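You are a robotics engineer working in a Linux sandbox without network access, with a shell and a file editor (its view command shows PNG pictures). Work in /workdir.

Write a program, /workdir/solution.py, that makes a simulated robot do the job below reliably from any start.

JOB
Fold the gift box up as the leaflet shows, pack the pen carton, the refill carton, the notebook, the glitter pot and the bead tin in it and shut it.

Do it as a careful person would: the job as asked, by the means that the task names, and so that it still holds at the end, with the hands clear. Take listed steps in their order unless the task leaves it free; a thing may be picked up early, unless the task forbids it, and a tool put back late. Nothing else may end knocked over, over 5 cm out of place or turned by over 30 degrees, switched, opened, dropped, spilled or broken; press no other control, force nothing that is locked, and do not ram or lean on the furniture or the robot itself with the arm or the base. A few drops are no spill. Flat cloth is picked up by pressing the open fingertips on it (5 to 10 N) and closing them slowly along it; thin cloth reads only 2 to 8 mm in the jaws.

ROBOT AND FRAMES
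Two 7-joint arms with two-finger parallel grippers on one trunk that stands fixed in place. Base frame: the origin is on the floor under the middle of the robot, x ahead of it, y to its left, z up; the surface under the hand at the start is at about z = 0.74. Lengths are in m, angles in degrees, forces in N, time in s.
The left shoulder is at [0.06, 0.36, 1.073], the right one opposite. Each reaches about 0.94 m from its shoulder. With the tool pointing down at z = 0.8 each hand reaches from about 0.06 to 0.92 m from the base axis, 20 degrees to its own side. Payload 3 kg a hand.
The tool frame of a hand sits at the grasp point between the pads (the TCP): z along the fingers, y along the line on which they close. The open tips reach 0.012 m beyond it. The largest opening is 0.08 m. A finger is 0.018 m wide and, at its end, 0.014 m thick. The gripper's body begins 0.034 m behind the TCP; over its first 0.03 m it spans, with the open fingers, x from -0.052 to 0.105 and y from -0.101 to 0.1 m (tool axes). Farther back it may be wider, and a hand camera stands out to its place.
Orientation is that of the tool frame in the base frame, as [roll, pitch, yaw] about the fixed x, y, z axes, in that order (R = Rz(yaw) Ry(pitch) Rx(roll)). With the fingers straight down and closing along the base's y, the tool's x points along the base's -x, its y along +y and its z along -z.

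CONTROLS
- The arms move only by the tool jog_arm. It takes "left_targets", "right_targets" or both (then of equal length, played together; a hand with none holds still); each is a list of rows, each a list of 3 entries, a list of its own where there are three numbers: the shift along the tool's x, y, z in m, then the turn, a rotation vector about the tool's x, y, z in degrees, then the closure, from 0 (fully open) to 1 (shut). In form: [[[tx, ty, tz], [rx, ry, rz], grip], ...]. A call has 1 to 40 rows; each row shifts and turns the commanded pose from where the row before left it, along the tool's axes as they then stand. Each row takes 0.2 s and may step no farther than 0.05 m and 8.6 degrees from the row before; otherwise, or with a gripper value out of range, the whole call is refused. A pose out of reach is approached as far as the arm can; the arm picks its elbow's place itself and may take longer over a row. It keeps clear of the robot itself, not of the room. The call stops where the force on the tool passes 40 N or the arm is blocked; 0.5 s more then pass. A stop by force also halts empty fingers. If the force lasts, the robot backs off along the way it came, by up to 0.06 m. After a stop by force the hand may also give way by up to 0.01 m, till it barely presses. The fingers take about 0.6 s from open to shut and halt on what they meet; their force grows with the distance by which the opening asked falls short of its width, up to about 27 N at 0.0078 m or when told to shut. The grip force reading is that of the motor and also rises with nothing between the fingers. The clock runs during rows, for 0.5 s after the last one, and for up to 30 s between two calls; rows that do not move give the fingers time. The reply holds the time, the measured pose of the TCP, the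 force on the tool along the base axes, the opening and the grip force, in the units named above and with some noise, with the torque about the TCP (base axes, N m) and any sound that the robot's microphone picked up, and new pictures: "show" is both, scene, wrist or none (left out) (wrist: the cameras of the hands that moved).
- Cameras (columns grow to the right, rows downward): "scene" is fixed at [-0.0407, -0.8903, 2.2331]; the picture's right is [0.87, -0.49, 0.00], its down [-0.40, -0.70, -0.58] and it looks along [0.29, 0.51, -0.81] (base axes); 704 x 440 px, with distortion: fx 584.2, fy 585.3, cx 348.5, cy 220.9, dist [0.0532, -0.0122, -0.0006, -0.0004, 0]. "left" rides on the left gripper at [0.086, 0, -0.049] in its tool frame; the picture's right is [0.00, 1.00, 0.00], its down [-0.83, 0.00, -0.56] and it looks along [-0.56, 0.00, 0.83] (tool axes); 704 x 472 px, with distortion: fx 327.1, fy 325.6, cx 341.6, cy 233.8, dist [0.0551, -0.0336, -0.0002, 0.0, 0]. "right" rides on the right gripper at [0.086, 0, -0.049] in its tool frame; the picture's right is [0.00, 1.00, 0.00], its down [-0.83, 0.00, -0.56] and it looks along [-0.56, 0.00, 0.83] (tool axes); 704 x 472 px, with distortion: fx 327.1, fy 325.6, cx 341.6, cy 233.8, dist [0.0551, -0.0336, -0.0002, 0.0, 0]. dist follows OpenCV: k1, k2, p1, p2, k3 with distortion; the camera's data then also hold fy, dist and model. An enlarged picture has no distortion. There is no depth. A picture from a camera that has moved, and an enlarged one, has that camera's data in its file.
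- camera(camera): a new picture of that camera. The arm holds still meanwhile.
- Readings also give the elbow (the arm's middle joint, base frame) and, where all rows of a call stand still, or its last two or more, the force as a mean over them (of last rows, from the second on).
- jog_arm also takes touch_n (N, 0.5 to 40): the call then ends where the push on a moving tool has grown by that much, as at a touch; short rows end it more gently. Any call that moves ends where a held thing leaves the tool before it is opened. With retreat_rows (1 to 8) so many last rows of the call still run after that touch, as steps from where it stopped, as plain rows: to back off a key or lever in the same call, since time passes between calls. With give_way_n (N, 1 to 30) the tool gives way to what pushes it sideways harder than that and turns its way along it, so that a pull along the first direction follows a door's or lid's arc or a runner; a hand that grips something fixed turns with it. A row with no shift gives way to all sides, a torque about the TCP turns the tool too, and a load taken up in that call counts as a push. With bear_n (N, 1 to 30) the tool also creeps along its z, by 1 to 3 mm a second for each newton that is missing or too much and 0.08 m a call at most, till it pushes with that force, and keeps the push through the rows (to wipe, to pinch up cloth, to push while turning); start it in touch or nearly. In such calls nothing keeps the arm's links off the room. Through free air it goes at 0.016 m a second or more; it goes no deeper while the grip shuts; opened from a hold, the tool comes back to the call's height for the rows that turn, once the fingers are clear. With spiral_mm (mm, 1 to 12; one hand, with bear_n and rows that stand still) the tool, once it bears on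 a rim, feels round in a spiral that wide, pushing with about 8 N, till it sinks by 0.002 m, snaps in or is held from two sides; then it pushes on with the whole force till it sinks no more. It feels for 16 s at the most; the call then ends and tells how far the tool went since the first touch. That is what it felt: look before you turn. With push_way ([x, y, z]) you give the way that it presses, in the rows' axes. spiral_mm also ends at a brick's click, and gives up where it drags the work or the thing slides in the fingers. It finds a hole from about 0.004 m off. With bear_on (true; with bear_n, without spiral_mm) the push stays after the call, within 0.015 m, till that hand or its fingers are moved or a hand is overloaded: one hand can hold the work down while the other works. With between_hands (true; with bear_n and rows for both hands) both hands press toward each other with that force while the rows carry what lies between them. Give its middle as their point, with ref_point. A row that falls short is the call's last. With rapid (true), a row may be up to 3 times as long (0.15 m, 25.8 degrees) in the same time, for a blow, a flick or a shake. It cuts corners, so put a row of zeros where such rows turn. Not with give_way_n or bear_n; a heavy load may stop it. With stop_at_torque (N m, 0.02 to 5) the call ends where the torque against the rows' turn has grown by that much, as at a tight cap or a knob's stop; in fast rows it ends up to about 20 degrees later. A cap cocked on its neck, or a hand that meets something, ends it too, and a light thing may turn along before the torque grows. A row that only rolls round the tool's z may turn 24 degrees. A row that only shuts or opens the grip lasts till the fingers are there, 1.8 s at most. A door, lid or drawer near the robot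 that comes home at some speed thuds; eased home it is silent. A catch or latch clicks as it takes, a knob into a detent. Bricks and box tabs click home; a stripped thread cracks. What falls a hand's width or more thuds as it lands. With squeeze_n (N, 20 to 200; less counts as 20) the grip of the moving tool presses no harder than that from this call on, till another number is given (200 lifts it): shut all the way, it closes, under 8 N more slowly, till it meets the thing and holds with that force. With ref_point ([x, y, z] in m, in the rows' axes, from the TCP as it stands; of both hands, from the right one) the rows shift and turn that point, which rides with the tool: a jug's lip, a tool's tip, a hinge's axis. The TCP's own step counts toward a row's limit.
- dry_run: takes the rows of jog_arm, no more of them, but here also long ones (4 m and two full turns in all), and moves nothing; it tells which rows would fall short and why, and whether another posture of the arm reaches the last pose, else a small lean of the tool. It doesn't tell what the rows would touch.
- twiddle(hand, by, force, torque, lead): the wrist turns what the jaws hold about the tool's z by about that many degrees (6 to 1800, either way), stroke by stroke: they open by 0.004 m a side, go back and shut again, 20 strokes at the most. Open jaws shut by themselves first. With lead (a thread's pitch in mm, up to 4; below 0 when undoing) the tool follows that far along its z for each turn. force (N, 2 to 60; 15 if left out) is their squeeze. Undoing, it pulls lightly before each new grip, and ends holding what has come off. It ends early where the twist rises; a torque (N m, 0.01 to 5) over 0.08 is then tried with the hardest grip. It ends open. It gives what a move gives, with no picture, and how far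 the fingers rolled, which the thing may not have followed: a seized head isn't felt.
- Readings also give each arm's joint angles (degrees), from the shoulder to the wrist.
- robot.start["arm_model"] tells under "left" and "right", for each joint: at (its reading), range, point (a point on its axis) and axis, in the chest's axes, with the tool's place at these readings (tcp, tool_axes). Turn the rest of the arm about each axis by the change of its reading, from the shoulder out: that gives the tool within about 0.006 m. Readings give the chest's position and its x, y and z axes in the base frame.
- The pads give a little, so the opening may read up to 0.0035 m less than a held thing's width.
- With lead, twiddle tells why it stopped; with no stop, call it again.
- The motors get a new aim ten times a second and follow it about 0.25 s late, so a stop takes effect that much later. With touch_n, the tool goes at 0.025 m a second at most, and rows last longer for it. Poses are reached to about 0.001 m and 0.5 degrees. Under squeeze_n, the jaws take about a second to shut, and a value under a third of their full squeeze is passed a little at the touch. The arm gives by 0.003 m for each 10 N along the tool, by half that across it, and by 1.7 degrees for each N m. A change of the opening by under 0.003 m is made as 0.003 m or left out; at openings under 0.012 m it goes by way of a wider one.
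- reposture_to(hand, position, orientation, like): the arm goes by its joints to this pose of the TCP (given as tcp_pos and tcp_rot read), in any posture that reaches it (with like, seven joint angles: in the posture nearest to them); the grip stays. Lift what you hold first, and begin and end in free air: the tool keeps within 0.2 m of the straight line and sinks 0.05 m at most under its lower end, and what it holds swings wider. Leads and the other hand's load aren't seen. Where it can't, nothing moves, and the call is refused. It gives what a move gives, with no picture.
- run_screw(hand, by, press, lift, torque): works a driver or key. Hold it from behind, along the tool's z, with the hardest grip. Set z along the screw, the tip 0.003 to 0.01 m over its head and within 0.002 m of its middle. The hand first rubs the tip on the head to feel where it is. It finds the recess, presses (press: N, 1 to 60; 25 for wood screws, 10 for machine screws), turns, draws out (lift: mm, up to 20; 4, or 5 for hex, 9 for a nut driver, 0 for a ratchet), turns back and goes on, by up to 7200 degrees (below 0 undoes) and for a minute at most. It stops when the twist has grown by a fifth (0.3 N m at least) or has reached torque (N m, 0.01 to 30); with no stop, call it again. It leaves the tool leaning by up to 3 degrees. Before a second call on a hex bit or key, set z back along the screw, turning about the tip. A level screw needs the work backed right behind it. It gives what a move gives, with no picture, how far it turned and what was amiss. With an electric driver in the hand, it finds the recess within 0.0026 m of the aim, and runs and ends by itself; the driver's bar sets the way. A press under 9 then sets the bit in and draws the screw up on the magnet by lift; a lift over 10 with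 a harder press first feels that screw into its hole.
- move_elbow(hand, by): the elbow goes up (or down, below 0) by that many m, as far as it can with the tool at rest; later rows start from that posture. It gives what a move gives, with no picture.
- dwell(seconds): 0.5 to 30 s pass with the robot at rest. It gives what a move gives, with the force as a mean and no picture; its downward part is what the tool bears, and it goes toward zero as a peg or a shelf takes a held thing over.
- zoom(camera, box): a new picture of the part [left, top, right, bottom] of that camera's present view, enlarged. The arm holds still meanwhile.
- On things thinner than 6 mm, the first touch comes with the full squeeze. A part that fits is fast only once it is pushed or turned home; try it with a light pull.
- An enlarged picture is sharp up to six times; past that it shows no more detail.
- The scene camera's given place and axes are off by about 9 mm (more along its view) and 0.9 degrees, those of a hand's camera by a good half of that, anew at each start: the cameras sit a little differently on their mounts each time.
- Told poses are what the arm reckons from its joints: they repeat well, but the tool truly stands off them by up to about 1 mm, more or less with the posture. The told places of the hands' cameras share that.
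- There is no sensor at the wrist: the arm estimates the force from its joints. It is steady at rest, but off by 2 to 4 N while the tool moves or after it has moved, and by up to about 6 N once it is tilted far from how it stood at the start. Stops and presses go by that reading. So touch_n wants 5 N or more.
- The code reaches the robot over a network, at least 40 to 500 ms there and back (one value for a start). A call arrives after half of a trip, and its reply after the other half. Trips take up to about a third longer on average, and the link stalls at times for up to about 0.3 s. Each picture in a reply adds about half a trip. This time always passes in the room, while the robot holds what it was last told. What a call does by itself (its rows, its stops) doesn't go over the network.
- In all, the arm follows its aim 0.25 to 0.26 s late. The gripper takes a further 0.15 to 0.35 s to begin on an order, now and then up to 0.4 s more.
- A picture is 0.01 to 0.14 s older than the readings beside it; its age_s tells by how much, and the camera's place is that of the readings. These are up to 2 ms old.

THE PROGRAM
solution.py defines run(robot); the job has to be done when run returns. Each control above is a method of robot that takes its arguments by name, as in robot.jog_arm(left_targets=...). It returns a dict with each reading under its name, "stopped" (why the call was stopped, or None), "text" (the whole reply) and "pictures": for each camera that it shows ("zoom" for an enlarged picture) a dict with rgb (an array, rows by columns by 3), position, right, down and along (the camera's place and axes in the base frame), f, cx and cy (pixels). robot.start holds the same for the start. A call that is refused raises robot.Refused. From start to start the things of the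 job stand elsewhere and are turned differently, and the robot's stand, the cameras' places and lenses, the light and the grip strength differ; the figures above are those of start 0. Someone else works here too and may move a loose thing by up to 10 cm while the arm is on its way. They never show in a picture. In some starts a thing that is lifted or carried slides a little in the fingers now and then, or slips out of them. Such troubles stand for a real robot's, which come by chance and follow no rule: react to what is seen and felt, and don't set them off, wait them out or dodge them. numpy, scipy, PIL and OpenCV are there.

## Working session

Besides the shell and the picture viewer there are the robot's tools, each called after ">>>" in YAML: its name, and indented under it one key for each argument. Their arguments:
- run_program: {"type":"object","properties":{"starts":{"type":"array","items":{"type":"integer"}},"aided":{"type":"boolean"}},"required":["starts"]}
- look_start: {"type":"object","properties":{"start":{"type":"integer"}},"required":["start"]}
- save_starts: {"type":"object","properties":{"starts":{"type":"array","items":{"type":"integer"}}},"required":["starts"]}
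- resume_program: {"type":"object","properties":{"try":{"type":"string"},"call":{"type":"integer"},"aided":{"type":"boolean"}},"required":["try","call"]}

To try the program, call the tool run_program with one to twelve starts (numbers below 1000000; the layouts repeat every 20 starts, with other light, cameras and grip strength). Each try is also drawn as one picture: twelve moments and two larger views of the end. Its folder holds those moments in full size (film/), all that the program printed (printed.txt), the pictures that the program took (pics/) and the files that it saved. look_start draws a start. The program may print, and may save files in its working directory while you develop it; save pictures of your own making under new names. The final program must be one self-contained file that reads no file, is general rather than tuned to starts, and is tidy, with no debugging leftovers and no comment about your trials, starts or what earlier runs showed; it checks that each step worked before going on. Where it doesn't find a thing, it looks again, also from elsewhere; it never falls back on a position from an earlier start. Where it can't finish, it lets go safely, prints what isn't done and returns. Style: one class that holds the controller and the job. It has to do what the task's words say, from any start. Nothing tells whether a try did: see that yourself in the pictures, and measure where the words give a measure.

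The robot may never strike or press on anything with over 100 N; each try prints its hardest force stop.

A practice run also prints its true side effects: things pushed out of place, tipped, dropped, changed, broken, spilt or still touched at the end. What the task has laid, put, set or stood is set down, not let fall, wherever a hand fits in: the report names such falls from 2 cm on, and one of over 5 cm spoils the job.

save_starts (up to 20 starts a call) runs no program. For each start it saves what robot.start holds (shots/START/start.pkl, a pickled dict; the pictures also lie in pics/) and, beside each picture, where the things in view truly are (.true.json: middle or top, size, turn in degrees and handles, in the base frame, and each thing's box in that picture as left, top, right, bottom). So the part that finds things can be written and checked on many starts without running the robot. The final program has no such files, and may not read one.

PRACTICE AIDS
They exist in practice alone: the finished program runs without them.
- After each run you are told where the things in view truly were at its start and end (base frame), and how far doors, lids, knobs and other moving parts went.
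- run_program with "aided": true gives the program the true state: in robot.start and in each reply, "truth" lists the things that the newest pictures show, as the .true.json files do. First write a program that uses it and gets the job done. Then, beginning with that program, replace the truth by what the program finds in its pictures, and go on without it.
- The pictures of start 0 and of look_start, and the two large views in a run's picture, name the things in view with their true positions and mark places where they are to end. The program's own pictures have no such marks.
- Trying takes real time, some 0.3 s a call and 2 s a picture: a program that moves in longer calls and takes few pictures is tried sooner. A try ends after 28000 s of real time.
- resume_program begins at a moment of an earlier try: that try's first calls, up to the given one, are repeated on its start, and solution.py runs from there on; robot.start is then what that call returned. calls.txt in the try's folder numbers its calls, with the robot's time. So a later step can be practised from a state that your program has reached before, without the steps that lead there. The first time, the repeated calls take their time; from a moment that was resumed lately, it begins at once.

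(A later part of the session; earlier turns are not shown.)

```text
truly, parts that move: gift box right front ear turns from 90 (shut) to 0 (open) degrees: -0 at the start, -27.2 to 153.5 on the way, 89.6 at the end; gift box front wall turns from 90 (shut) to 0 (open) degrees: -0 at the start, -0 to 89.6 on the way, 89.5 at the end; gift box wall top turns from 90 (shut) to 0 (open) degrees: -0 at the start, -0 to 81.5 on the way, 80.4 at the end; gift box inner wall turns from 90 (shut) to 0 (open) degrees: 0 at the start, 0 to 108 on the way, 98.6 at the end; gift box right side turns from 90 (shut) to 0 (open) degrees: 0 at the start, 0 to 146 on the way, 89.5 at the end; gift box left front ear turns from 90 (shut) to 0 (open) degrees: -0 at the start, -27.7 to 155.4 on the way, 89.6 at the end; gift box left side turns from 90 (shut) to 0 (open) degrees: 0 at the start, 0 to 146.2 on the way, 88.7 at the end; gift box right back ear turns from 90 (shut) to 0 (open) degrees: 0 at the start, -27.2 to 153.6 on the way, 89.1 at the end
To check the order has failed: a pose of the left hand is out of reach.
To check the order has failed: a pose of the left hand is out of reach.
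To check the order has failed: a pose of the left hand is out of reach.
To check the order has failed: a pose of the left hand is out of reach.
Not done: check the order, shut the lid.
end 270 MB 489 727 rt 1749

start 65: the program ran to its end; ended at 710 s after 486 calls; force stops 0; side effects: none; picture: runs/091_start65/film.png
truly, at the start (base frame, m): gift box middle [0.57, -0.15, 0.741], turned 166.0 degrees; pen carton middle [0.478, 0.252, 0.768], turned 127.0 degrees; gift box inside top [0.569, -0.152, 0.743], turned 166.0 degrees; refill carton middle [0.528, 0.281, 0.766], turned 130.0 degrees; notebook middle [0.624, 0.311, 0.766], turned 134.0 degrees; glitter pot middle [0.546, 0.367, 0.767], turned 130.0 degrees; bead tin middle [0.604, 0.415, 0.767], turned 130.0 degrees; gift box right front ear middle [0.487, -0.004, 0.741], turned to -0.0 degrees (shut 90.0, open 0.0); gift box right side middle [0.457, -0.122, 0.741], turned to 0.0 degrees (shut 90.0, open 0.0); gift box front wall middle [0.599, -0.033, 0.741], turned to -0.0 degrees (shut 90.0, open 0.0); gift box wall top middle [0.605, -0.006, 0.741], turned to -0.0 degrees (shut 90.0, open 0.0); gift box inner wall middle [0.612, 0.02, 0.741], turned to 0.0 degrees (shut 90.0, open 0.0); gift box right back ear middle [0.429, -0.239, 0.741], turned to 0.0 degrees (shut 90.0, open 0.0); order board middle [0.559, 0.319, 0.749], turned 130.0 degrees; gift box back wall middle [0.541, -0.267, 0.741], turned to -0.0 degrees (shut 90.0, open 0.0); gift box left front ear middle [0.711, -0.059, 0.741], turned to -0.0 degrees (shut 90.0, open 0.0)
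truly, at the end (base frame, m): gift box middle [0.519, -0.104, 0.741], turned 167.0 degrees; pen carton middle [0.454, -0.095, 0.753], turned 77.0 degrees; gift box inside top [0.519, -0.105, 0.743], turned 167.0 degrees; refill carton middle [0.58, -0.131, 0.751], turned 77.0 degrees; notebook middle [0.512, -0.143, 0.751], turned 77.0 degrees; glitter pot middle [0.503, -0.064, 0.752], turned 129.0 degrees; bead tin middle [0.55, -0.075, 0.752], turned 129.0 degrees; gift box lid flap middle [0.462, -0.354, 0.919], turned to 66.9 degrees (shut 90.0, open 0.0); gift box lid middle [0.475, -0.298, 0.836], turned to 7.8 degrees (shut 90.0, open 0.0); gift box right lid wing middle [0.393, -0.268, 0.851], turned to 91.9 degrees (shut 90.0, open 0.0); gift box left lid wing middle [0.562, -0.307, 0.851], turned to 90.7 degrees (shut 90.0, open 0.0); gift box left back ear middle [0.562, -0.209, 0.766], turned to 90.2 degrees (shut 90.0, open 0.0); gift box right back ear middle [0.435, -0.181, 0.766], turned to 88.8 degrees (shut 90.0, open 0.0); gift box wall top middle [0.54, -0.012, 0.79], turned to 87.4 degrees (shut 90.0, open 0.0); gift box left side middle [0.609, -0.124, 0.766], turned to 89.1 degrees (shut 90.0, open 0.0); gift box back wall middle [0.493, -0.217, 0.756], turned to 37.4 degrees (shut 90.0, open 0.0)
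truly, parts that move: gift box right front ear turns from 90 (shut) to 0 (open) degrees: -0 at the start, -27.3 to 153.3 on the way, 89.6 at the end; gift box right side turns from 90 (shut) to 0 (open) degrees: 0 at the start, 0 to 146 on the way, 89.2 at the end; gift box front wall turns from 90 (shut) to 0 (open) degrees: -0 at the start, -0 to 89.9 on the way, 89.4 at the end; gift box wall top turns from 90 (shut) to 0 (open) degrees: -0 at the start, -0 to 88.8 on the way, 87.4 at the end; gift box inner wall turns from 90 (shut) to 0 (open) degrees: 0 at the start, 0 to 110.3 on the way, 91.8 at the end; gift box right back ear turns from 90 (shut) to 0 (open) degrees: 0 at the start, -27.3 to 153.2 on the way, 88.8 at the end; gift box back wall turns from 90 (shut) to 0 (open) degrees: -0 at the start, -0.2 to 37.6 on the way, 37.4 at the end; gift box left front ear turns from 90 (shut) to 0 (open) degrees: -0 at the start, -23.9 to 153.5 on the way, 89.6 at the end
To check the order has failed: a pose of the left hand is out of reach.
To check the order has failed: a pose of the left hand is out of reach.
To check the order has failed: a pose of the left hand is out of reach.
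To check the order has failed: a pose of the left hand is out of reach.
Not done: check the order, shut the lid.
end 269 MB 486 710 rt 1637

start 66: the program ran to its end; ended at 432 s after 323 calls; force stops 4, the hardest at 40 N; side effects: none; picture: runs/091_start66/film.png
truly, at the start (base frame, m): gift box middle [0.492, -0.172, 0.741], turned -164.0 degrees; pen carton middle [0.641, 0.163, 0.768], turned -160.0 degrees; gift box inside top [0.493, -0.174, 0.743], turned -164.0 degrees; refill carton middle [0.628, 0.22, 0.766], turned -157.0 degrees; notebook middle [0.628, 0.32, 0.766], turned -154.0 degrees; glitter pot middle [0.552, 0.262, 0.767], turned -158.0 degrees; bead tin middle [0.523, 0.331, 0.767], turned -158.0 degrees; gift box left side middle [0.603, -0.14, 0.741], turned to 0.0 degrees (shut 90.0, open 0.0); order board middle [0.601, 0.26, 0.749], turned -158.0 degrees; gift box left front ear middle [0.57, -0.023, 0.741], turned to -0.0 degrees (shut 90.0, open 0.0); gift box left back ear middle [0.636, -0.256, 0.741], turned to 0.0 degrees (shut 90.0, open 0.0); gift box front wall middle [0.459, -0.056, 0.741], turned to -0.0 degrees (shut 90.0, open 0.0); gift box back wall middle [0.525, -0.288, 0.741], turned to -0.0 degrees (shut 90.0, open 0.0); gift box leaflet middle [0.902, -0.042, 0.873], turned -92.0 degrees; gift box wall top middle [0.451, -0.03, 0.741], turned to -0.0 degrees (shut 90.0, open 0.0); gift box inner wall middle [0.444, -0.004, 0.741], turned to 0.0 degrees (shut 90.0, open 0.0)
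truly, at the end (base frame, m): gift box middle [0.486, -0.123, 0.741], turned 175.0 degrees; gift box inside top [0.485, -0.125, 0.743], turned 175.0 degrees; glitter pot middle [0.552, 0.262, 0.767], turned -158.0 degrees; gift box right back ear middle [0.412, -0.212, 0.766], turned to 86.0 degrees (shut 90.0, open 0.0); gift box back wall middle [0.474, -0.244, 0.741], turned to -0.0 degrees (shut 90.0, open 0.0); gift box right side middle [0.394, -0.115, 0.766], turned to 89.4 degrees (shut 90.0, open 0.0); gift box left back ear middle [0.541, -0.225, 0.766], turned to 85.3 degrees (shut 90.0, open 0.0); gift box left side middle [0.577, -0.132, 0.766], turned to 89.3 degrees (shut 90.0, open 0.0); gift box left lid wing middle [0.568, -0.372, 0.742], turned to 0.1 degrees (shut 90.0, open 0.0); gift box lid flap middle [0.452, -0.469, 0.742], turned to 0.0 degrees (shut 90.0, open 0.0); gift box lid middle [0.463, -0.359, 0.741], turned to -0.0 degrees (shut 90.0, open 0.0); gift box right lid wing middle [0.357, -0.352, 0.742], turned to 0.3 degrees (shut 90.0, open 0.0); gift box inner wall middle [0.494, -0.034, 0.766], turned to 92.6 degrees (shut 90.0, open 0.0)
truly, parts that move: gift box left side turns from 90 (shut) to 0 (open) degrees: 0 at the start, 0 to 145.5 on the way, 89.3 at the end; gift box left front ear turns from 90 (shut) to 0 (open) degrees: -0 at the start, -26 to 152.8 on the way, 89.6 at the end; gift box left back ear turns from 90 (shut) to 0 (open) degrees: 0 at the start, -25.9 to 154.4 on the way, 85.3 at the end; gift box front wall turns from 90 (shut) to 0 (open) degrees: -0 at the start, -0 to 89.8 on the way, 89.4 at the end; gift box back wall turns from 90 (shut) to 0 (open) degrees: -0 at the start, -0.1 to 0.5 on the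 way, -0 at the end; gift box wall top turns from 90 (shut) to 0 (open) degrees: -0 at the start, -0 to 87.5 on the way, 86.5 at the end; gift box inner wall turns from 90 (shut) to 0 (open) degrees: 0 at the start, 0 to 108.8 on the way, 92.6 at the end; gift box right side turns from 90 (shut) to 0 (open) degrees: 0 at the start, 0 to 146.6 on the way, 89.4 at the end
To fold the far wing has failed: stopped in row 4 (left hand): the force on the tool passed its limit at 40 N (the readings are from after the stop) (hand on the other arm); the commanded pose is now the measured one.
To fold the far wing has failed: stopped in row 3 (left hand): the force on the tool passed its limit at 40 N (the readings are from after the stop) (hand on the other arm); the commanded pose is now the measured one.
To fold the far wing has failed: stopped in row 4 (left hand): the force on the tool passed its limit at 40 N (the readings are from after the stop) (hand on the other arm); the commanded pose is now the measured one.
To fold the far wing has failed: stopped in row 2 (left hand): the force on the tool passed its limit at 40 N (the readings are from after the stop) (hand on the other arm); the commanded pose is now the measured one.
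Not done: fold the far wing, fold the near wing, fold the flap, raise the lid, pack the pen carton, pack the refill carton, pack the notebook, pack the glitter pot, pack the bead tin, check the order, shut the lid.
end 269 MB 323 432 rt 978

start 67: the program ran to its end; ended at 689 s after 489 calls; force stops 0; side effects: none; picture: runs/091_start67/film.png
truly, at the start (base frame, m): gift box middle [0.591, -0.209, 0.741], turned 172.0 degrees; pen carton middle [0.46, 0.188, 0.768], turned 138.0 degrees; gift box inside top [0.59, -0.211, 0.743], turned 172.0 degrees; refill carton middle [0.504, 0.225, 0.766], turned 141.0 degrees; notebook middle [0.593, 0.272, 0.766], turned 144.0 degrees; glitter pot middle [0.505, 0.312, 0.767], turned 140.0 degrees; bead tin middle [0.553, 0.37, 0.767], turned 140.0 degrees; order board middle [0.527, 0.268, 0.749], turned 140.0 degrees; gift box right front ear middle [0.493, -0.072, 0.741], turned to -0.0 degrees (shut 90.0, open 0.0); gift box front wall middle [0.608, -0.089, 0.741], turned to -0.0 degrees (shut 90.0, open 0.0); gift box wall top middle [0.611, -0.062, 0.741], turned to -0.0 degrees (shut 90.0, open 0.0); gift box right side middle [0.476, -0.193, 0.741], turned to 0.0 degrees (shut 90.0, open 0.0); gift box inner wall middle [0.615, -0.036, 0.741], turned to 0.0 degrees (shut 90.0, open 0.0); gift box left front ear middle [0.722, -0.104, 0.741], turned to -0.0 degrees (shut 90.0, open 0.0); gift box leaflet middle [0.841, -0.127, 0.873], turned -96.0 degrees; gift box left side middle [0.705, -0.225, 0.741], turned to 0.0 degrees (shut 90.0, open 0.0)
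truly, at the end (base frame, m): gift box middle [0.508, -0.109, 0.741], turned 172.0 degrees; pen carton middle [0.443, -0.101, 0.753], turned 82.0 degrees; gift box inside top [0.508, -0.111, 0.743], turned 172.0 degrees; refill carton middle [0.573, -0.126, 0.751], turned 82.0 degrees; notebook middle [0.505, -0.143, 0.751], turned 82.0 degrees; glitter pot middle [0.491, -0.068, 0.752], turned 140.0 degrees; bead tin middle [0.542, -0.077, 0.752], turned 140.0 degrees; gift box lid flap middle [0.471, -0.367, 0.914], turned to 67.2 degrees (shut 90.0, open 0.0); gift box lid middle [0.479, -0.309, 0.833], turned to 7.5 degrees (shut 90.0, open 0.0); gift box right lid wing middle [0.395, -0.286, 0.849], turned to 91.4 degrees (shut 90.0, open 0.0); gift box left lid wing middle [0.567, -0.311, 0.849], turned to 90.3 degrees (shut 90.0, open 0.0); gift box left back ear middle [0.559, -0.211, 0.766], turned to 89.7 degrees (shut 90.0, open 0.0); gift box right back ear middle [0.43, -0.193, 0.766], turned to 89.1 degrees (shut 90.0, open 0.0); gift box back wall middle [0.491, -0.224, 0.756], turned to 36.1 degrees (shut 90.0, open 0.0); gift box wall top middle [0.521, -0.017, 0.79], turned to 87.3 degrees (shut 90.0, open 0.0); gift box left side middle [0.599, -0.122, 0.766], turned to 89.1 degrees (shut 90.0, open 0.0)
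truly, parts that move: gift box right front ear turns from 90 (shut) to 0 (open) degrees: -0 at the start, -26.8 to 153 on the way, 89.6 at the end; gift box front wall turns from 90 (shut) to 0 (open) degrees: -0 at the start, -0 to 89.5 on the way, 89.4 at the end; gift box wall top turns from 90 (shut) to 0 (open) degrees: -0 at the start, -0 to 88.7 on the way, 87.3 at the end; gift box right side turns from 90 (shut) to 0 (open) degrees: 0 at the start, 0 to 145.8 on the way, 89.2 at the end; gift box inner wall turns from 90 (shut) to 0 (open) degrees: 0 at the start, 0 to 102.5 on the way, 91.9 at the end; gift box left front ear turns from 90 (shut) to 0 (open) degrees: -0 at the start, -27.9 to 153.2 on the way, 89.6 at the end; gift box left side turns from 90 (shut) to 0 (open) degrees: 0 at the start, 0 to 146.6 on the way, 89.1 at the end; gift box right back ear turns from 90 (shut) to 0 (open) degrees: 0 at the start, -26.8 to 154 on the way, 89.1 at the end
To check the order has failed: a pose of the left hand is out of reach.
To check the order has failed: a pose of the left hand is out of reach.
To check the order has failed: a pose of the left hand is out of reach.
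To check the order has failed: a pose of the left hand is out of reach.
Not done: check the order, shut the lid.
end 269 MB 489 689 rt 1588

start 69: the program ran to its end; ended at 1308 s after 688 calls; force stops 2, the hardest at 50 N; side effects: none; picture: runs/091_start69/film.png
truly, at the start (base frame, m): gift box middle [0.523, -0.038, 0.741], turned -159.0 degrees; pen carton middle [0.573, 0.33, 0.768], turned -94.0 degrees; gift box inside top [0.524, -0.039, 0.743], turned -159.0 degrees; refill carton middle [0.517, 0.342, 0.766], turned -91.0 degrees; notebook middle [0.425, 0.383, 0.766], turned -88.0 degrees; glitter pot middle [0.447, 0.29, 0.767], turned -92.0 degrees; bead tin middle [0.372, 0.292, 0.767], turned -92.0 degrees; gift box front wall middle [0.479, 0.075, 0.741], turned to -0.0 degrees (shut 90.0, open 0.0); gift box wall top middle [0.469, 0.1, 0.741], turned to -0.0 degrees (shut 90.0, open 0.0); gift box inner wall middle [0.46, 0.125, 0.741], turned to 0.0 degrees (shut 90.0, open 0.0); order board middle [0.468, 0.334, 0.749], turned -92.0 degrees; gift box right front ear middle [0.371, 0.034, 0.741], turned to -0.0 degrees (shut 90.0, open 0.0); gift box left front ear middle [0.586, 0.118, 0.741], turned to -0.0 degrees (shut 90.0, open 0.0); gift box right side middle [0.416, -0.08, 0.741], turned to 0.0 degrees (shut 90.0, open 0.0); gift box left side middle [0.631, 0.004, 0.741], turned to 0.0 degrees (shut 90.0, open 0.0); gift box back wall middle [0.567, -0.15, 0.741], turned to -0.0 degrees (shut 90.0, open 0.0)
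truly, at the end (base frame, m): gift box middle [0.529, 0.063, 0.741], turned 176.0 degrees; pen carton middle [0.462, 0.071, 0.753], turned -95.0 degrees; gift box inside top [0.529, 0.061, 0.743], turned 176.0 degrees; refill carton middle [0.595, 0.049, 0.751], turned -94.0 degrees; notebook middle [0.527, 0.022, 0.751], turned -94.0 degrees; glitter pot middle [0.51, 0.097, 0.752], turned -93.0 degrees; bead tin middle [0.558, 0.091, 0.752], turned -92.0 degrees; gift box lid flap middle [0.525, 0.003, 0.972], turned to -5.1 degrees (shut 90.0, open 0.0); gift box inner wall middle [0.54, 0.218, 0.784], turned to 4.9 degrees (shut 90.0, open 0.0); gift box lid middle [0.523, -0.032, 0.867], turned to 55.2 degrees (shut 90.0, open 0.0); gift box wall top middle [0.539, 0.206, 0.76], turned to 40.3 degrees (shut 90.0, open 0.0); gift box front wall middle [0.537, 0.182, 0.749], turned to 18.6 degrees (shut 90.0, open 0.0); gift box right front ear middle [0.471, 0.164, 0.768], turned to 81.7 degrees (shut 90.0, open 0.0); gift box left front ear middle [0.6, 0.156, 0.767], turned to 80.8 degrees (shut 90.0, open 0.0); gift box left lid wing middle [0.612, -0.019, 0.864], turned to 87.6 degrees (shut 90.0, open 0.0); gift box right lid wing middle [0.436, -0.007, 0.864], turned to 87.5 degrees (shut 90.0, open 0.0)
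truly, parts that move: gift box front wall turns from 90 (shut) to 0 (open) degrees: -0 at the start, -0.4 to 85.8 on the way, 18.6 at the end; gift box wall top turns from 90 (shut) to 0 (open) degrees: -0 at the start, -0 to 104.7 on the way, 40.3 at the end; gift box inner wall turns from 90 (shut) to 0 (open) degrees: 0 at the start, 0 to 14.2 on the way, 4.9 at the end; gift box right front ear turns from 90 (shut) to 0 (open) degrees: -0 at the start, -25.8 to 153.9 on the way, 81.7 at the end; gift box left front ear turns from 90 (shut) to 0 (open) degrees: -0 at the start, -27.9 to 152 on the way, 80.8 at the end; gift box right side turns from 90 (shut) to 0 (open) degrees: 0 at the start, 0 to 145.4 on the way, 85.5 at the end; gift box left side turns from 90 (shut) to 0 (open) degrees: 0 at the start, 0 to 146.6 on the way, 86.2 at the end; gift box back wall turns from 90 (shut) to 0 (open) degrees: -0 at the start, -0.2 to 91.4 on the way, 73 at the end
To fold the front wall has failed: stopped in row 9 (left hand): the force on the tool passed its limit at 40 N (the readings are from after the stop); the commanded pose is now the measured one.
To fold the front wall has failed: the tabs of the inner wall do not hold.
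To shut the lid has failed: the lid does not stay down.
To shut the lid has failed: the lid does not stay down.
To shut the lid has failed: the lid does not stay down.
To shut the lid has failed: stopped in row 10 (right hand): the force on the tool passed its limit at 50 N (the readings are from after the stop); the commanded pose is now the measured one.
Not done: shut the lid.
end 269 MB 688 1307 rt 2698

start 70: the program ran to its end; ended at 809 s after 539 calls; force stops 0; side effects: none; picture: runs/091_start70/film.png
truly, at the start (base frame, m): gift box middle [0.576, -0.201, 0.741], turned 178.0 degrees; pen carton middle [0.607, 0.142, 0.768], turned -171.0 degrees; gift box inside top [0.576, -0.203, 0.743], turned 178.0 degrees; refill carton middle [0.606, 0.2, 0.766], turned -168.0 degrees; notebook middle [0.625, 0.298, 0.766], turned -165.0 degrees; glitter pot middle [0.539, 0.256, 0.767], turned -169.0 degrees; bead tin middle [0.524, 0.329, 0.767], turned -169.0 degrees; order board middle [0.587, 0.245, 0.749], turned -169.0 degrees; gift box front wall middle [0.581, -0.08, 0.741], turned to -0.0 degrees (shut 90.0, open 0.0); gift box wall top middle [0.582, -0.053, 0.741], turned to -0.0 degrees (shut 90.0, open 0.0); gift box inner wall middle [0.582, -0.026, 0.741], turned to 0.0 degrees (shut 90.0, open 0.0); gift box right front ear middle [0.465, -0.075, 0.741], turned to -0.0 degrees (shut 90.0, open 0.0); gift box left front ear middle [0.696, -0.083, 0.741], turned to -0.0 degrees (shut 90.0, open 0.0); gift box right side middle [0.461, -0.197, 0.741], turned to 0.0 degrees (shut 90.0, open 0.0); gift box left side middle [0.692, -0.205, 0.741], turned to 0.0 degrees (shut 90.0, open 0.0); gift box back wall middle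 [0.572, -0.322, 0.741], turned to -0.0 degrees (shut 90.0, open 0.0)
truly, at the end (base frame, m): gift box middle [0.573, -0.065, 0.741], turned 178.0 degrees; pen carton middle [0.508, -0.071, 0.753], turned -92.0 degrees; gift box inside top [0.573, -0.067, 0.743], turned 178.0 degrees; refill carton middle [0.64, -0.081, 0.751], turned -92.0 degrees; notebook middle [0.572, -0.105, 0.751], turned -91.0 degrees; glitter pot middle [0.551, -0.029, 0.752], turned -170.0 degrees; bead tin middle [0.6, -0.031, 0.752], turned -169.0 degrees; gift box lid flap middle [0.563, -0.324, 0.915], turned to 68.6 degrees (shut 90.0, open 0.0); gift box lid middle [0.565, -0.267, 0.833], turned to 10.3 degrees (shut 90.0, open 0.0); gift box left lid wing middle [0.652, -0.259, 0.848], turned to 89.3 degrees (shut 90.0, open 0.0); gift box right lid wing middle [0.479, -0.252, 0.848], turned to 91.3 degrees (shut 90.0, open 0.0); gift box right back ear middle [0.504, -0.156, 0.766], turned to 88.9 degrees (shut 90.0, open 0.0); gift box left back ear middle [0.634, -0.161, 0.766], turned to 89.1 degrees (shut 90.0, open 0.0); gift box wall top middle [0.576, 0.028, 0.79], turned to 87.8 degrees (shut 90.0, open 0.0); gift box back wall middle [0.568, -0.182, 0.755], turned to 34.2 degrees (shut 90.0, open 0.0); gift box right side middle [0.481, -0.062, 0.766], turned to 89.3 degrees (shut 90.0, open 0.0)
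truly, parts that move: gift box front wall turns from 90 (shut) to 0 (open) degrees: -0 at the start, -0 to 89.8 on the way, 89.4 at the end; gift box wall top turns from 90 (shut) to 0 (open) degrees: -0 at the start, -0 to 89.4 on the way, 87.8 at the end; gift box inner wall turns from 90 (shut) to 0 (open) degrees: 0 at the start, 0 to 108.8 on the way, 91.3 at the end; gift box right front ear turns from 90 (shut) to 0 (open) degrees: -0 at the start, -26.7 to 152.5 on the way, 89.6 at the end; gift box left front ear turns from 90 (shut) to 0 (open) degrees: -0 at the start, -28 to 152.7 on the way, 89.6 at the end; gift box right side turns from 90 (shut) to 0 (open) degrees: 0 at the start, 0 to 145.8 on the way, 89.3 at the end; gift box left side turns from 90 (shut) to 0 (open) degrees: 0 at the start, 0 to 146.8 on the way, 89.1 at the end; gift box back wall turns from 90 (shut) to 0 (open) degrees: -0 at the start, -0.2 to 35.8 on the way, 34.2 at the end
To check the order has failed: a pose of the left hand is out of reach.
To check the order has failed: a pose of the left hand is out of reach.
To check the order has failed: a pose of the left hand is out of reach.
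To check the order has failed: a pose of the left hand is out of reach.
Not done: check the order, shut the lid.
end 269 MB 539 809 rt 1855

start 71: the program ran to its end; ended at 466 s after 304 calls; force stops 2, the hardest at 45 N; side effects: none; picture: runs/091_start71/film.png
truly, at the start (base frame, m): gift box middle [0.559, -0.073, 0.741], turned -169.0 degrees; pen carton middle [0.821, 0.299, 0.768], turned -127.0 degrees; gift box inside top [0.559, -0.075, 0.743], turned -169.0 degrees; refill carton middle [0.78, 0.339, 0.766], turned -124.0 degrees; notebook middle [0.726, 0.423, 0.766], turned -121.0 degrees; glitter pot middle [0.693, 0.333, 0.767], turned -125.0 degrees; bead tin middle [0.632, 0.376, 0.767], turned -125.0 degrees; gift box left side middle [0.673, -0.052, 0.741], turned to 0.0 degrees (shut 90.0, open 0.0); gift box leaflet middle [0.876, -0.053, 0.873], turned -96.0 degrees; gift box left front ear middle [0.65, 0.068, 0.741], turned to -0.0 degrees (shut 90.0, open 0.0); gift box left back ear middle [0.695, -0.17, 0.741], turned to 0.0 degrees (shut 90.0, open 0.0); gift box front wall middle [0.536, 0.045, 0.741], turned to -0.0 degrees (shut 90.0, open 0.0); gift box back wall middle [0.581, -0.192, 0.741], turned to -0.0 degrees (shut 90.0, open 0.0); gift box wall top middle [0.531, 0.072, 0.741], turned to -0.0 degrees (shut 90.0, open 0.0); gift box inner wall middle [0.526, 0.099, 0.741], turned to 0.0 degrees (shut 90.0, open 0.0); gift box right side middle [0.445, -0.095, 0.741], turned to 0.0 degrees (shut 90.0, open 0.0)
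truly, at the end (base frame, m): gift box middle [0.543, -0.087, 0.741], turned 176.0 degrees; pen carton middle [0.821, 0.299, 0.768], turned -127.0 degrees; gift box inside top [0.543, -0.089, 0.743], turned 176.0 degrees; refill carton middle [0.78, 0.339, 0.766], turned -124.0 degrees; notebook middle [0.726, 0.423, 0.766], turned -121.0 degrees; glitter pot middle [0.693, 0.333, 0.767], turned -125.0 degrees; bead tin middle [0.632, 0.376, 0.767], turned -125.0 degrees; gift box inner wall middle [0.552, 0.035, 0.799], turned to 60.4 degrees (shut 90.0, open 0.0); gift box wall top middle [0.553, 0.047, 0.776], turned to 22.1 degrees (shut 90.0, open 0.0); gift box lid flap middle [0.517, -0.434, 0.742], turned to 0.1 degrees (shut 90.0, open 0.0); gift box front wall middle [0.551, 0.027, 0.757], turned to 40.6 degrees (shut 90.0, open 0.0); gift box left front ear middle [0.617, 0.006, 0.77], turned to 79.1 degrees (shut 90.0, open 0.0); gift box right front ear middle [0.484, 0.016, 0.77], turned to 79.7 degrees (shut 90.0, open 0.0); gift box lid middle [0.525, -0.323, 0.742], turned to -0.1 degrees (shut 90.0, open 0.0); gift box left lid wing middle [0.631, -0.334, 0.742], turned to 0.0 degrees (shut 90.0, open 0.0); gift box right lid wing middle [0.42, -0.319, 0.742], turned to -0.0 degrees (shut 90.0, open 0.0)
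truly, parts that move: gift box left side turns from 90 (shut) to 0 (open) degrees: 0 at the start, 0 to 146.4 on the way, 81.3 at the end; gift box left front ear turns from 90 (shut) to 0 (open) degrees: -0 at the start, -27.9 to 151.6 on the way, 79.1 at the end; gift box left back ear turns from 90 (shut) to 0 (open) degrees: 0 at the start, -27.9 to 155.2 on the way, 72.3 at the end; gift box front wall turns from 90 (shut) to 0 (open) degrees: -0 at the start, -0 to 88.7 on the way, 40.6 at the end; gift box back wall turns from 90 (shut) to 0 (open) degrees: -0 at the start, -0.4 to 0.5 on the way, 0.1 at the end; gift box wall top turns from 90 (shut) to 0 (open) degrees: -0 at the start, -0 to 42.2 on the way, 22.1 at the end; gift box inner wall turns from 90 (shut) to 0 (open) degrees: 0 at the start, 0 to 105.5 on the way, 60.4 at the end; gift box right side turns from 90 (shut) to 0 (open) degrees: 0 at the start, 0 to 145.8 on the way, 81.5 at the end
To fold the front wall has failed: stopped in row 9 (left hand): the force on the tool passed its limit at 45 N (the readings are from after the stop); the commanded pose is now the measured one.
To fold the front wall has failed: stopped in row 12 (left hand): the force on the tool passed its limit at 40 N (the readings are from after the stop); the commanded pose is now the measured one.
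To fold the front wall has failed: the tabs of the inner wall do not hold.
To fold the front wall has failed: the tabs of the inner wall do not hold.
Not done: fold the front wall, fold the far wing, fold the near wing, fold the flap, raise the lid, pack the pen carton, pack the refill carton, pack the notebook, pack the glitter pot, pack the bead tin, check the order, shut the lid.
end 269 MB 304 466 rt 1056

start 73: the program ran to its end; ended at 1147 s after 694 calls; force stops 4, the hardest at 47 N; side effects: none; picture: runs/091_start73/film.png
truly, at the start (base frame, m): gift box middle [0.584, -0.045, 0.741], turned 148.0 degrees; pen carton middle [0.555, 0.315, 0.768], turned 116.0 degrees; gift box inside top [0.583, -0.047, 0.743], turned 148.0 degrees; refill carton middle [0.61, 0.333, 0.766], turned 119.0 degrees; notebook middle [0.71, 0.343, 0.766], turned 122.0 degrees; glitter pot middle [0.644, 0.413, 0.767], turned 118.0 degrees; bead tin middle [0.71, 0.449, 0.767], turned 118.0 degrees; gift box right side middle [0.485, 0.015, 0.741], turned to 0.0 degrees (shut 90.0, open 0.0); gift box back wall middle [0.52, -0.148, 0.741], turned to -0.0 degrees (shut 90.0, open 0.0); gift box right back ear middle [0.422, -0.087, 0.741], turned to 0.0 degrees (shut 90.0, open 0.0); gift box front wall middle [0.647, 0.058, 0.741], turned to -0.0 degrees (shut 90.0, open 0.0); gift box left side middle [0.682, -0.106, 0.741], turned to -0.0 degrees (shut 90.0, open 0.0); gift box right front ear middle [0.549, 0.12, 0.741], turned to -0.0 degrees (shut 90.0, open 0.0); gift box left back ear middle [0.619, -0.208, 0.741], turned to 0.0 degrees (shut 90.0, open 0.0); gift box wall top middle [0.661, 0.081, 0.741], turned to -0.0 degrees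 (shut 90.0, open 0.0); gift box lid middle [0.46, -0.246, 0.741], turned to -0.0 degrees (shut 90.0, open 0.0)
truly, at the end (base frame, m): gift box middle [0.583, -0.017, 0.741], turned 179.0 degrees; gift box wall top middle [0.585, 0.076, 0.79], turned to 79.7 degrees (shut 90.0, open 0.0); gift box front wall middle [0.585, 0.079, 0.766], turned to 89.5 degrees (shut 90.0, open 0.0); gift box inner wall middle [0.585, 0.072, 0.767], turned to 99.3 degrees (shut 90.0, open 0.0); gift box lid flap middle [0.585, 0.068, 0.771], turned to 87.2 degrees (shut 90.0, open 0.0); gift box lid middle [0.583, -0.025, 0.79], turned to 92.4 degrees (shut 90.0, open 0.0); order board middle [0.648, 0.364, 0.749], turned 118.0 degrees; gift box left lid wing middle [0.67, -0.023, 0.771], turned to 90.2 degrees (shut 90.0, open 0.0); gift box left side middle [0.675, -0.02, 0.766], turned to 89.2 degrees (shut 90.0, open 0.0); gift box right side middle [0.491, -0.015, 0.766], turned to 89.2 degrees (shut 90.0, open 0.0); gift box back wall middle [0.58, -0.115, 0.766], turned to 87.4 degrees (shut 90.0, open 0.0); gift box leaflet middle [0.964, -0.014, 0.873], turned -89.0 degrees
truly, parts that move: gift box right side turns from 90 (shut) to 0 (open) degrees: 0 at the start, 0 to 145.7 on the way, 89.2 at the end; gift box back wall turns from 90 (shut) to 0 (open) degrees: -0 at the start, -0.2 to 90.5 on the way, 87.4 at the end; gift box right back ear turns from 90 (shut) to 0 (open) degrees: 0 at the start, -26.5 to 153 on the way, 89.4 at the end; gift box front wall turns from 90 (shut) to 0 (open) degrees: -0 at the start, -0 to 93.4 on the way, 89.5 at the end; gift box left side turns from 90 (shut) to 0 (open) degrees: -0 at the start, -0 to 146.2 on the way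, 89.2 at the end; gift box right front ear turns from 90 (shut) to 0 (open) degrees: -0 at the start, -26.5 to 152.3 on the way, 89.6 at the end; gift box left back ear turns from 90 (shut) to 0 (open) degrees: 0 at the start, -27.7 to 155.1 on the way, 89.4 at the end; gift box wall top turns from 90 (shut) to 0 (open) degrees: -0 at the start, -0 to 81.5 on the way, 79.7 at the end
To fold the front wall has failed: stopped in row 9 (left hand): the force on the tool passed its limit at 46 N (the readings are from after the stop); the commanded pose is now the measured one.
To fold the front wall has failed: stopped in row 10 (left hand): the force on the tool passed its limit at 47 N (the readings are from after the stop); the commanded pose is now the measured one.
To fold the front wall has failed: stopped in row 11 (left hand): the force on the tool passed its limit at 45 N (the readings are from after the stop); the commanded pose is now the measured one.
To fold the far wing has failed: stopped in row 3 (left hand): the force on the tool passed its limit at 40 N (the readings are from after the stop); the commanded pose is now the measured one.
The box is folded, packed and shut.
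end 270 MB 694 1147 rt 2540

start 76: the program ran to its end; ended at 394 s after 273 calls; force stops 3, the hardest at 59 N; side effects: none; picture: runs/091_start76/film.png
truly, at the start (base frame, m): gift box middle [0.465, -0.149, 0.741], turned 173.0 degrees; pen carton middle [0.641, 0.237, 0.768], turned -90.0 degrees; gift box inside top [0.465, -0.15, 0.743], turned 173.0 degrees; refill carton middle [0.583, 0.245, 0.766], turned -87.0 degrees; notebook middle [0.489, 0.279, 0.766], turned -84.0 degrees; glitter pot middle [0.518, 0.187, 0.767], turned -88.0 degrees; bead tin middle [0.443, 0.184, 0.767], turned -88.0 degrees; order board middle [0.536, 0.233, 0.749], turned -88.0 degrees; gift box left side middle [0.58, -0.163, 0.741], turned to 0.0 degrees (shut 90.0, open 0.0); gift box left front ear middle [0.595, -0.042, 0.741], turned to -0.0 degrees (shut 90.0, open 0.0); gift box left back ear middle [0.565, -0.282, 0.741], turned to 0.0 degrees (shut 90.0, open 0.0); gift box front wall middle [0.48, -0.029, 0.741], turned to -0.0 degrees (shut 90.0, open 0.0); gift box leaflet middle [0.826, -0.202, 0.873], turned -76.0 degrees; gift box wall top middle [0.484, -0.002, 0.741], turned to -0.0 degrees (shut 90.0, open 0.0); gift box back wall middle [0.45, -0.269, 0.741], turned to -0.0 degrees (shut 90.0, open 0.0); gift box inner wall middle [0.487, 0.025, 0.741], turned to 0.0 degrees (shut 90.0, open 0.0)
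truly, at the end (base frame, m): gift box middle [0.477, -0.149, 0.741], turned 178.0 degrees; pen carton middle [0.641, 0.237, 0.768], turned -90.0 degrees; gift box inside top [0.477, -0.151, 0.743], turned 178.0 degrees; notebook middle [0.489, 0.279, 0.766], turned -84.0 degrees; bead tin middle [0.443, 0.184, 0.767], turned -88.0 degrees; gift box back wall middle [0.473, -0.27, 0.742], turned to 0.1 degrees (shut 90.0, open 0.0); gift box lid middle [0.468, -0.385, 0.742], turned to -0.1 degrees (shut 90.0, open 0.0); gift box left back ear middle [0.538, -0.247, 0.766], turned to 84.1 degrees (shut 90.0, open 0.0); gift box right back ear middle [0.409, -0.24, 0.766], turned to 89.2 degrees (shut 90.0, open 0.0); gift box left lid wing middle [0.574, -0.392, 0.742], turned to 0.0 degrees (shut 90.0, open 0.0); gift box wall top middle [0.48, -0.056, 0.789], turned to 91.6 degrees (shut 90.0, open 0.0); gift box right lid wing middle [0.362, -0.385, 0.742], turned to 0.0 degrees (shut 90.0, open 0.0); gift box front wall middle [0.481, -0.052, 0.766], turned to 89.4 degrees (shut 90.0, open 0.0); gift box inner wall middle [0.48, -0.06, 0.766], turned to 87.5 degrees (shut 90.0, open 0.0); gift box right front ear middle [0.418, -0.054, 0.766], turned to 89.6 degrees (shut 90.0, open 0.0); gift box left front ear middle [0.543, -0.058, 0.766], turned to 89.6 degrees (shut 90.0, open 0.0)
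truly, parts that move: gift box left side turns from 90 (shut) to 0 (open) degrees: 0 at the start, 0 to 146.7 on the way, 89.4 at the end; gift box left front ear turns from 90 (shut) to 0 (open) degrees: -0 at the start, -27.9 to 153.3 on the way, 89.6 at the end; gift box left back ear turns from 90 (shut) to 0 (open) degrees: 0 at the start, -27.9 to 151.8 on the way, 84.1 at the end; gift box front wall turns from 90 (shut) to 0 (open) degrees: -0 at the start, -0 to 89.5 on the way, 89.4 at the end; gift box wall top turns from 90 (shut) to 0 (open) degrees: -0 at the start, -0 to 91.6 on the way, 91.6 at the end; gift box back wall turns from 90 (shut) to 0 (open) degrees: -0 at the start, -0 to 0.5 on the way, 0.1 at the end; gift box inner wall turns from 90 (shut) to 0 (open) degrees: 0 at the start, 0 to 100 on the way, 87.5 at the end; gift box right side turns from 90 (shut) to 0 (open) degrees: 0 at the start, 0 to 144.4 on the way, 89.4 at the end
To fold the front wall has failed: the tabs of the inner wall do not hold.
To fold the front wall has failed: stopped in row 19 (left hand): the force on the tool passed its limit at 59 N (the readings are from after the stop); the commanded pose is now the measured one.
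To fold the front wall has failed: stopped in row 18 (left hand): the force on the tool passed its limit at 40 N (the readings are from after the stop); the commanded pose is now the measured one.
To fold the front wall has failed: stopped in row 18 (left hand): the force on the tool passed its limit at 40 N (the readings are from after the stop); the commanded pose is now the measured one.
Not done: fold the front wall, fold the far wing, fold the near wing, fold the flap, raise the lid, pack the pen carton, pack the refill carton, pack the notebook, pack the glitter pot, pack the bead tin, check the order, shut the lid.
end 269 MB 273 394 rt 951

start 79: the program ran to its end; ended at 157 s after 92 calls; force stops 0; side effects: none; picture: runs/091_start79/film.png
truly, at the start (base frame, m): gift box middle [0.36, -0.163, 0.741], turned -174.0 degrees; pen carton middle [0.435, 0.169, 0.768], turned 96.0 degrees; gift box inside top [0.36, -0.165, 0.743], turned -174.0 degrees; refill carton middle [0.493, 0.167, 0.766], turned 99.0 degrees; notebook middle [0.591, 0.142, 0.766], turned 102.0 degrees; glitter pot middle [0.553, 0.231, 0.767], turned 98.0 degrees; bead tin middle [0.627, 0.242, 0.767], turned 98.0 degrees; gift box leaflet middle [0.701, -0.287, 0.873], turned -84.0 degrees; order board middle [0.539, 0.184, 0.749], turned 98.0 degrees; gift box left side middle [0.475, -0.151, 0.741], turned to 0.0 degrees (shut 90.0, open 0.0); gift box left back ear middle [0.487, -0.271, 0.741], turned to 0.0 degrees (shut 90.0, open 0.0); gift box left front ear middle [0.462, -0.029, 0.741], turned to -0.0 degrees (shut 90.0, open 0.0); gift box left lid wing middle [0.489, -0.39, 0.741], turned to 0.0 degrees (shut 90.0, open 0.0); gift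 box back wall middle [0.372, -0.283, 0.741], turned to -0.0 degrees (shut 90.0, open 0.0); gift box front wall middle [0.347, -0.043, 0.741], turned to -0.0 degrees (shut 90.0, open 0.0); gift box lid middle [0.384, -0.398, 0.741], turned to 0.0 degrees (shut 90.0, open 0.0)
truly, at the end (base frame, m): gift box middle [0.367, -0.164, 0.741], turned -177.0 degrees; pen carton middle [0.435, 0.169, 0.768], turned 96.0 degrees; gift box inside top [0.367, -0.166, 0.743], turned -177.0 degrees; refill carton middle [0.493, 0.167, 0.766], turned 99.0 degrees; glitter pot middle [0.553, 0.231, 0.767], turned 98.0 degrees; gift box left back ear middle [0.487, -0.279, 0.742], turned to 1.0 degrees (shut 90.0, open 0.0); gift box back wall middle [0.372, -0.285, 0.742], turned to 0.1 degrees (shut 90.0, open 0.0); gift box left lid wing middle [0.483, -0.399, 0.742], turned to 0.0 degrees (shut 90.0, open 0.0); gift box lid middle [0.377, -0.4, 0.742], turned to -0.1 degrees (shut 90.0, open 0.0); gift box right front ear middle [0.247, -0.047, 0.749], turned to -0.0 degrees (shut 90.0, open 0.0); gift box left side middle [0.482, -0.159, 0.742], turned to 0.1 degrees (shut 90.0, open 0.0); gift box right back ear middle [0.258, -0.289, 0.749], turned to 0.1 degrees (shut 90.0, open 0.0); gift box right lid wing middle [0.272, -0.408, 0.742], turned to 0.0 degrees (shut 90.0, open 0.0); gift box lid flap middle [0.382, -0.511, 0.742], turned to 0.0 degrees (shut 90.0, open 0.0); gift box inner wall middle [0.359, 0.011, 0.742], turned to -0.0 degrees (shut 90.0, open 0.0); gift box wall top middle [0.36, -0.016, 0.742], turned to -0.0 degrees (shut 90.0, open 0.0)
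truly, parts that move: gift box left side turns from 90 (shut) to 0 (open) degrees: 0 at the start, 0 to 0.1 on the way, 0.1 at the end; gift box left back ear turns from 90 (shut) to 0 (open) degrees: 0 at the start, 0 to 1 on the way, 1 at the end; gift box left front ear turns from 90 (shut) to 0 (open) degrees: -0 at the start, -0 to -0 on the way, -0 at the end; gift box left lid wing turns from 90 (shut) to 0 (open) degrees: 0 at the start, 0 to 0 on the way, 0 at the end; gift box back wall turns from 90 (shut) to 0 (open) degrees: -0 at the start, -0 to 0.2 on the way, 0.1 at the end; gift box front wall turns from 90 (shut) to 0 (open) degrees: -0 at the start, -0 to -0 on the way, 0 at the end; gift box lid turns from 90 (shut) to 0 (open) degrees: 0 at the start, -0.1 to 0 on the way, -0.1 at the end; gift box inner wall turns from 90 (shut) to 0 (open) degrees: 0 at the start, 0 to 0 on the way, -0 at the end
To fold the near side has failed: a pose of the left hand is out of reach.
To fold the near side has failed: a pose of the left hand is out of reach.
To fold the near side has failed: a pose of the left hand is out of reach.
To fold the near side has failed: a pose of the left hand is out of reach.
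Not done: fold the near side, fold the far side, fold the back ears, fold the front ears, fold the front wall, fold the far wing, fold the near wing, fold the flap, raise the lid, pack the pen carton, pack the refill carton, pack the notebook, pack the glitter pot, pack the bead tin, check the order, shut the lid.
end 270 MB 92 156 rt 317
```

```bash
cd /workdir; for s in 61 69 71 73 76; do echo == $s; awk '/^fold the front ears/{f=1} /^fold the far wing/{f=0} f' runs/091_start$s/log.txt | sed 's/ (the readings.*//; s/the force on the tool passed its limit//' | grep -v 'back off\|FAILED' | cut -c1-175 | head -16; done
```

```text
== 61
fold the front ears 162 279 rt 620
  look 167 d1.1 [-0.7  1.6 -0.4] 195 0.97  
  look 193 d0.6 [-0.9  1.  -0.4] 108 0.89 {'nfe': (78, 82)} {'ffe': 78}
fold the front wall 193 331 rt 719
  look 197 d0.3 [-1.1  1.2 -0.4] 169 0.92  
  look 203 d0.5 [-1.4  0.8 -0.4] 41 0.98  
  look 213 d1.4 [-1.1  0.7 -0.3] 90 0.92 {'fw': (21, 20), 'wt': (1, 1), 'iw': (1, 1)} 
  look 220 d0.8 [-1.5  0.3 -0.4] 42 0.47 {'fw': (50, 48), 'wt': (1, 1), 'iw': (1, 1), 'nbe': (94, 88)} 
  ! 225 ['stopped in row 10 (left hand):  at 42 N
  look 230 d3.7 [-0.3 -0.2 -0.3] 350 0.78 {'wt': (1, 47)} 
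  look 232 d0.2 [-0.1 -0.3 -0.4] 390 0.75 {'fw': (47, 48), 'wt': (81, 47), 'iw': (98, 5)} 
  look 235 d1.7 [-0.2  1.  -0.6] 97 0.51 {'wt': (81, 47), 'iw': (98, 5), 'nbe': (94, 87), 'fbe': (92, 87)} 
  ! 243 ['stopped in row 14 (left hand):  at 41 N
  look 248 d9.8 [-0.7  8.3  0.4] 372 0.72 {'fw': (46, 32), 'wt': (82, 54), 'iw': (98, 6)} 
  look 250 d4.2 [-0.6  4.1  0.4] 346 0.82 {'fw': (34, 32), 'wt': (51, 54), 'iw': (18, 6)} 
  look 253 d1.8 [-0.7  2.4  0.3] 115 0.68 {'iw': (17, 6), 'nbe': (94, 87), 'fbe': (92, 87)} 
== 69
fold the front ears 151 285 rt 613
  look 156 d1.8 [-0.9 -0.1 -0.3] 181 0.97 {'fbe': (96, 91)} 
  look 182 d0.8 [-0.7 -0.8 -0.2] 95 0.91 {'nfe': (80, 83), 'fbe': (96, 91)} {'ffe': 78}
fold the front wall 182 342 rt 711
  look 186 d0.9 [-1.2 -0.3 -0.4] 144 0.88 {'fbe': (96, 91)} 
  look 192 d0.4 [-1.5 -0.4 -0.3] 46 0.92 {'fbe': (96, 91)} 
  look 202 d1.2 [-1.7  0.6 -0.5] 80 0.93 {'fw': (21, 21), 'wt': (1, 1), 'iw': (2, 1), 'fbe': (96, 91)} 
  look 209 d1.3 [-2.1 -0.2 -0.7] 34 0.45 {'fw': (50, 47), 'wt': (1, 1), 'iw': (1, 1), 'fbe': (96, 90)} 
  ! 214 ['stopped in row 9 (left hand):  at 40 N
  look 219 d5.4 [-0.7 -1.3  0.5] 408 0.90 {'wt': (1, 48), 'ffe': (78, 84)} 
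  look 221 d0.2 [-0.6 -1.4  0.5] 448 0.86 {'fw': (47, 48), 'wt': (81, 48), 'iw': (98, 4), 'ffe': (78, 84)} 
  look 224 d1.7 [-0.6  0.   0.7] 131 0.74 {'wt': (81, 48), 'iw': (98, 4), 'nbe': (92, 87), 'fbe': (96, 90)} 
  look 246 d3.4 [-0.2 -1.8  0.3] 347 0.70 {'fw': (92, 22), 'wt': (82, 62), 'iw': (98, 5), 'nfe': (89, 83), 'ffe': (89, 82)} 
  look 248 d0.1 [-0.2 -1.9  0.3] 327 0.81 {'fw': (40, 22), 'wt': (49, 62), 'iw': (61, 5), 'nfe': (89, 83), 'ffe': (89, 82)} 
  look 253 d0.2 [-0.4 -1.8  0.3] 332 0.77 {'fw': (40, 22), 'wt': (49, 62), 'iw': (61, 5), 'nfe': (89, 83), 'ffe': (89, 82)} 
  look 255 d0.2 [-0.4 -2.   0.3] 400 0.94 {'fw': (22, 22), 'wt': (48, 62), 'iw': (21, 5), 'nfe': (89, 83), 'ffe': (89, 82)} 
== 71
fold the front ears 151 223 rt 517
  look 156 d1.5 [ 0.7  1.6 -0.3] 205 0.96  
  look 182 d0.8 [ 0.7  0.9 -0.3] 116 0.91 {'nfe': (76, 80), 'ffe': (76, 79)} 
fold the front wall 182 266 rt 612
  look 186 d0.7 [ 0.   1.  -0.4] 176 0.92  
  look 192 d1.0 [ 0.4  0.3 -0.3] 22 0.96  
  look 202 d1.5 [ 0.6  0.3 -0.6] 75 0.86 {'fw': (20, 20), 'wt': (0, 1), 'iw': (2, 1), 'nbe': (92, 87), 'fbe': (92, 86)} 
  look 209 d0.4 [ 0.8  0.8 -0.6] 68 0.76 {'fw': (59, 47), 'wt': (1, 1), 'iw': (1, 1), 'nbe': (92, 86), 'fbe': (92, 85)} 
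  ! 214 ['stopped in row 9 (left hand):  at 45 N
  look 219 d21.1 [0.9 4.8 0.1] 337 0.71  
  look 221 d4.5 [1.  0.2 0.2] 403 0.85 {'fw': (45, 47), 'wt': (3, 1), 'iw': (1, 1)} 
  look 224 d1.4 [0.6 1.6 0.1] 164 0.79 {'nbe': (92, 85), 'fbe': (92, 85)} 
  ! 234 ['stopped in row 12 (left hand):  at 40 N
  look 239 d9.9 [ 0.6 -0.7 -0.1] 381 0.83 {'wt': (3, 22), 'iw': (1, 60), 'nfe': (76, 83), 'ffe': (76, 83)} 
  look 241 d0.1 [ 0.5 -0.7 -0.1] 434 0.82 {'fw': (49, 50), 'wt': (80, 22), 'iw': (98, 60), 'nfe': (76, 83), 'ffe': (76, 83)} 
  look 244 d1.7 [ 0.2  1.  -0.1] 138 0.70 {'wt': (80, 22), 'iw': (98, 60), 'nfe': (77, 83), 'nbe': (91, 72), 'ffe': (76, 83), 'fbe': (91, 72)} 
== 73
fold the front ears 211 326 rt 743
  look 216 d0.9 [ 0.2  1.4 -0.3] 158 0.93  
  look 242 d0.9 [ 0.7  1.5 -0.5] 80 0.80 {'ns': (78, 86), 'ffe': (78, 82)} {'nfe': 76}
fold the front wall 242 377 rt 849
  look 246 d1.4 [ 0.7  0.7 -0.2] 134 0.91  
  look 252 d0.8 [ 0.   0.6 -0.3] 53 0.93  
  look 262 d1.2 [-0.4  0.7 -0.1] 83 0.92 {'fw': (22, 22), 'wt': (1, 1), 'iw': (2, 1), 'fbe': (94, 88)} 
  look 269 d1.1 [-0.5  0.1 -0.4] 37 0.45 {'fw': (52, 47), 'wt': (1, 1), 'iw': (1, 1), 'nbe': (92, 86), 'fbe': (94, 88)} 
  ! 274 ['stopped in row 9 (left hand):  at 46 N
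  look 279 d18.4 [-0.1  8.8  0.4] 261 0.64  
  look 281 d9.5 [-0.3 -0.7  0.4] 326 0.81 {'fw': (35, 47), 'wt': (2, 1), 'iw': (2, 1)} 
  look 284 d1.9 [-0.6  1.1  0.3] 68 0.49 {'fw': (35, 47), 'nbe': (92, 86), 'fbe': (94, 87)} 
  look 294 d0.7 [-0.8  0.6  0.2] 38 0.49 {'fw': (52, 50), 'wt': (1, 1), 'iw': (1, 1), 'nbe': (92, 83), 'fbe': (94, 85)} 
  ! 299 ['stopped in row 10 (left hand):  at 47 N
  look 304 d20.9 [ 1.3 -0.1  0.1] 295 0.82 {'wt': (2, 12)} 
  look 306 d1.0 [ 1.  -1.1  0.2] 285 0.81 {'fw': (50, 50), 'wt': (8, 12), 'iw': (5, 2)} 
== 76
fold the front ears 152 214 rt 542
  look 157 d1.2 [ 0.1 -0.4  0.8] 167 0.98  
  look 183 d0.2 [-0.  -0.6  0.8] 89 0.93 {'nfe': (76, 80)} {'ffe': 76}
fold the front wall 183 256 rt 642
  look 187 d0.8 [0.2 0.  0.9] 140 0.93  
  look 193 d1.6 [-0.7 -0.1  0.6] 51 0.85  
  look 203 d0.9 [-0.4  0.4  0.6] 72 0.95 {'fw': (19, 19), 'wt': (1, 1), 'iw': (2, 1), 'fbe': (92, 86)} 
  look 210 d0.8 [-0.2  0.9  0.5] 61 0.91 {'fw': (46, 47), 'wt': (2, 1), 'iw': (2, 1), 'nfe': (76, 84), 'fbe': (92, 84)} 
  ! 219 ['heard: click, click']
  look 227 d4.2 [-0.8 -2.5  0.2] 452 0.91 {'wt': (81, 88), 'iw': (98, 91)} 
  look 229 d0.3 [-0.6 -2.4  0.2] 476 0.90 {'fw': (81, 89), 'wt': (88, 88), 'iw': (102, 91)} 
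  look 234 d0.2 [-0.7 -2.3  0.2] 487 0.92 {'fw': (81, 89), 'iw': (103, 91)} 
  look 236 d0.1 [-0.7 -2.4  0.2] 488 0.92 {'fw': (80, 89), 'wt': (88, 88), 'iw': (102, 91), 'nfe': (83, 90), 'ffe': (84, 90)} 
  look 239 d1.6 [-0.7 -0.8  0.2] 191 0.91 {'fw': (81, 89), 'iw': (103, 91), 'nfe': (83, 90), 'fbe': (92, 84)} 
  ! 243 ['stopped in row 19 (left hand):  at 59 N
  look 248 d3.6 [-0.2 -2.   0.1] 489 0.93 {'fw': (81, 89), 'iw': (103, 88), 'nfe': (81, 90), 'ffe': (82, 90)} 
```

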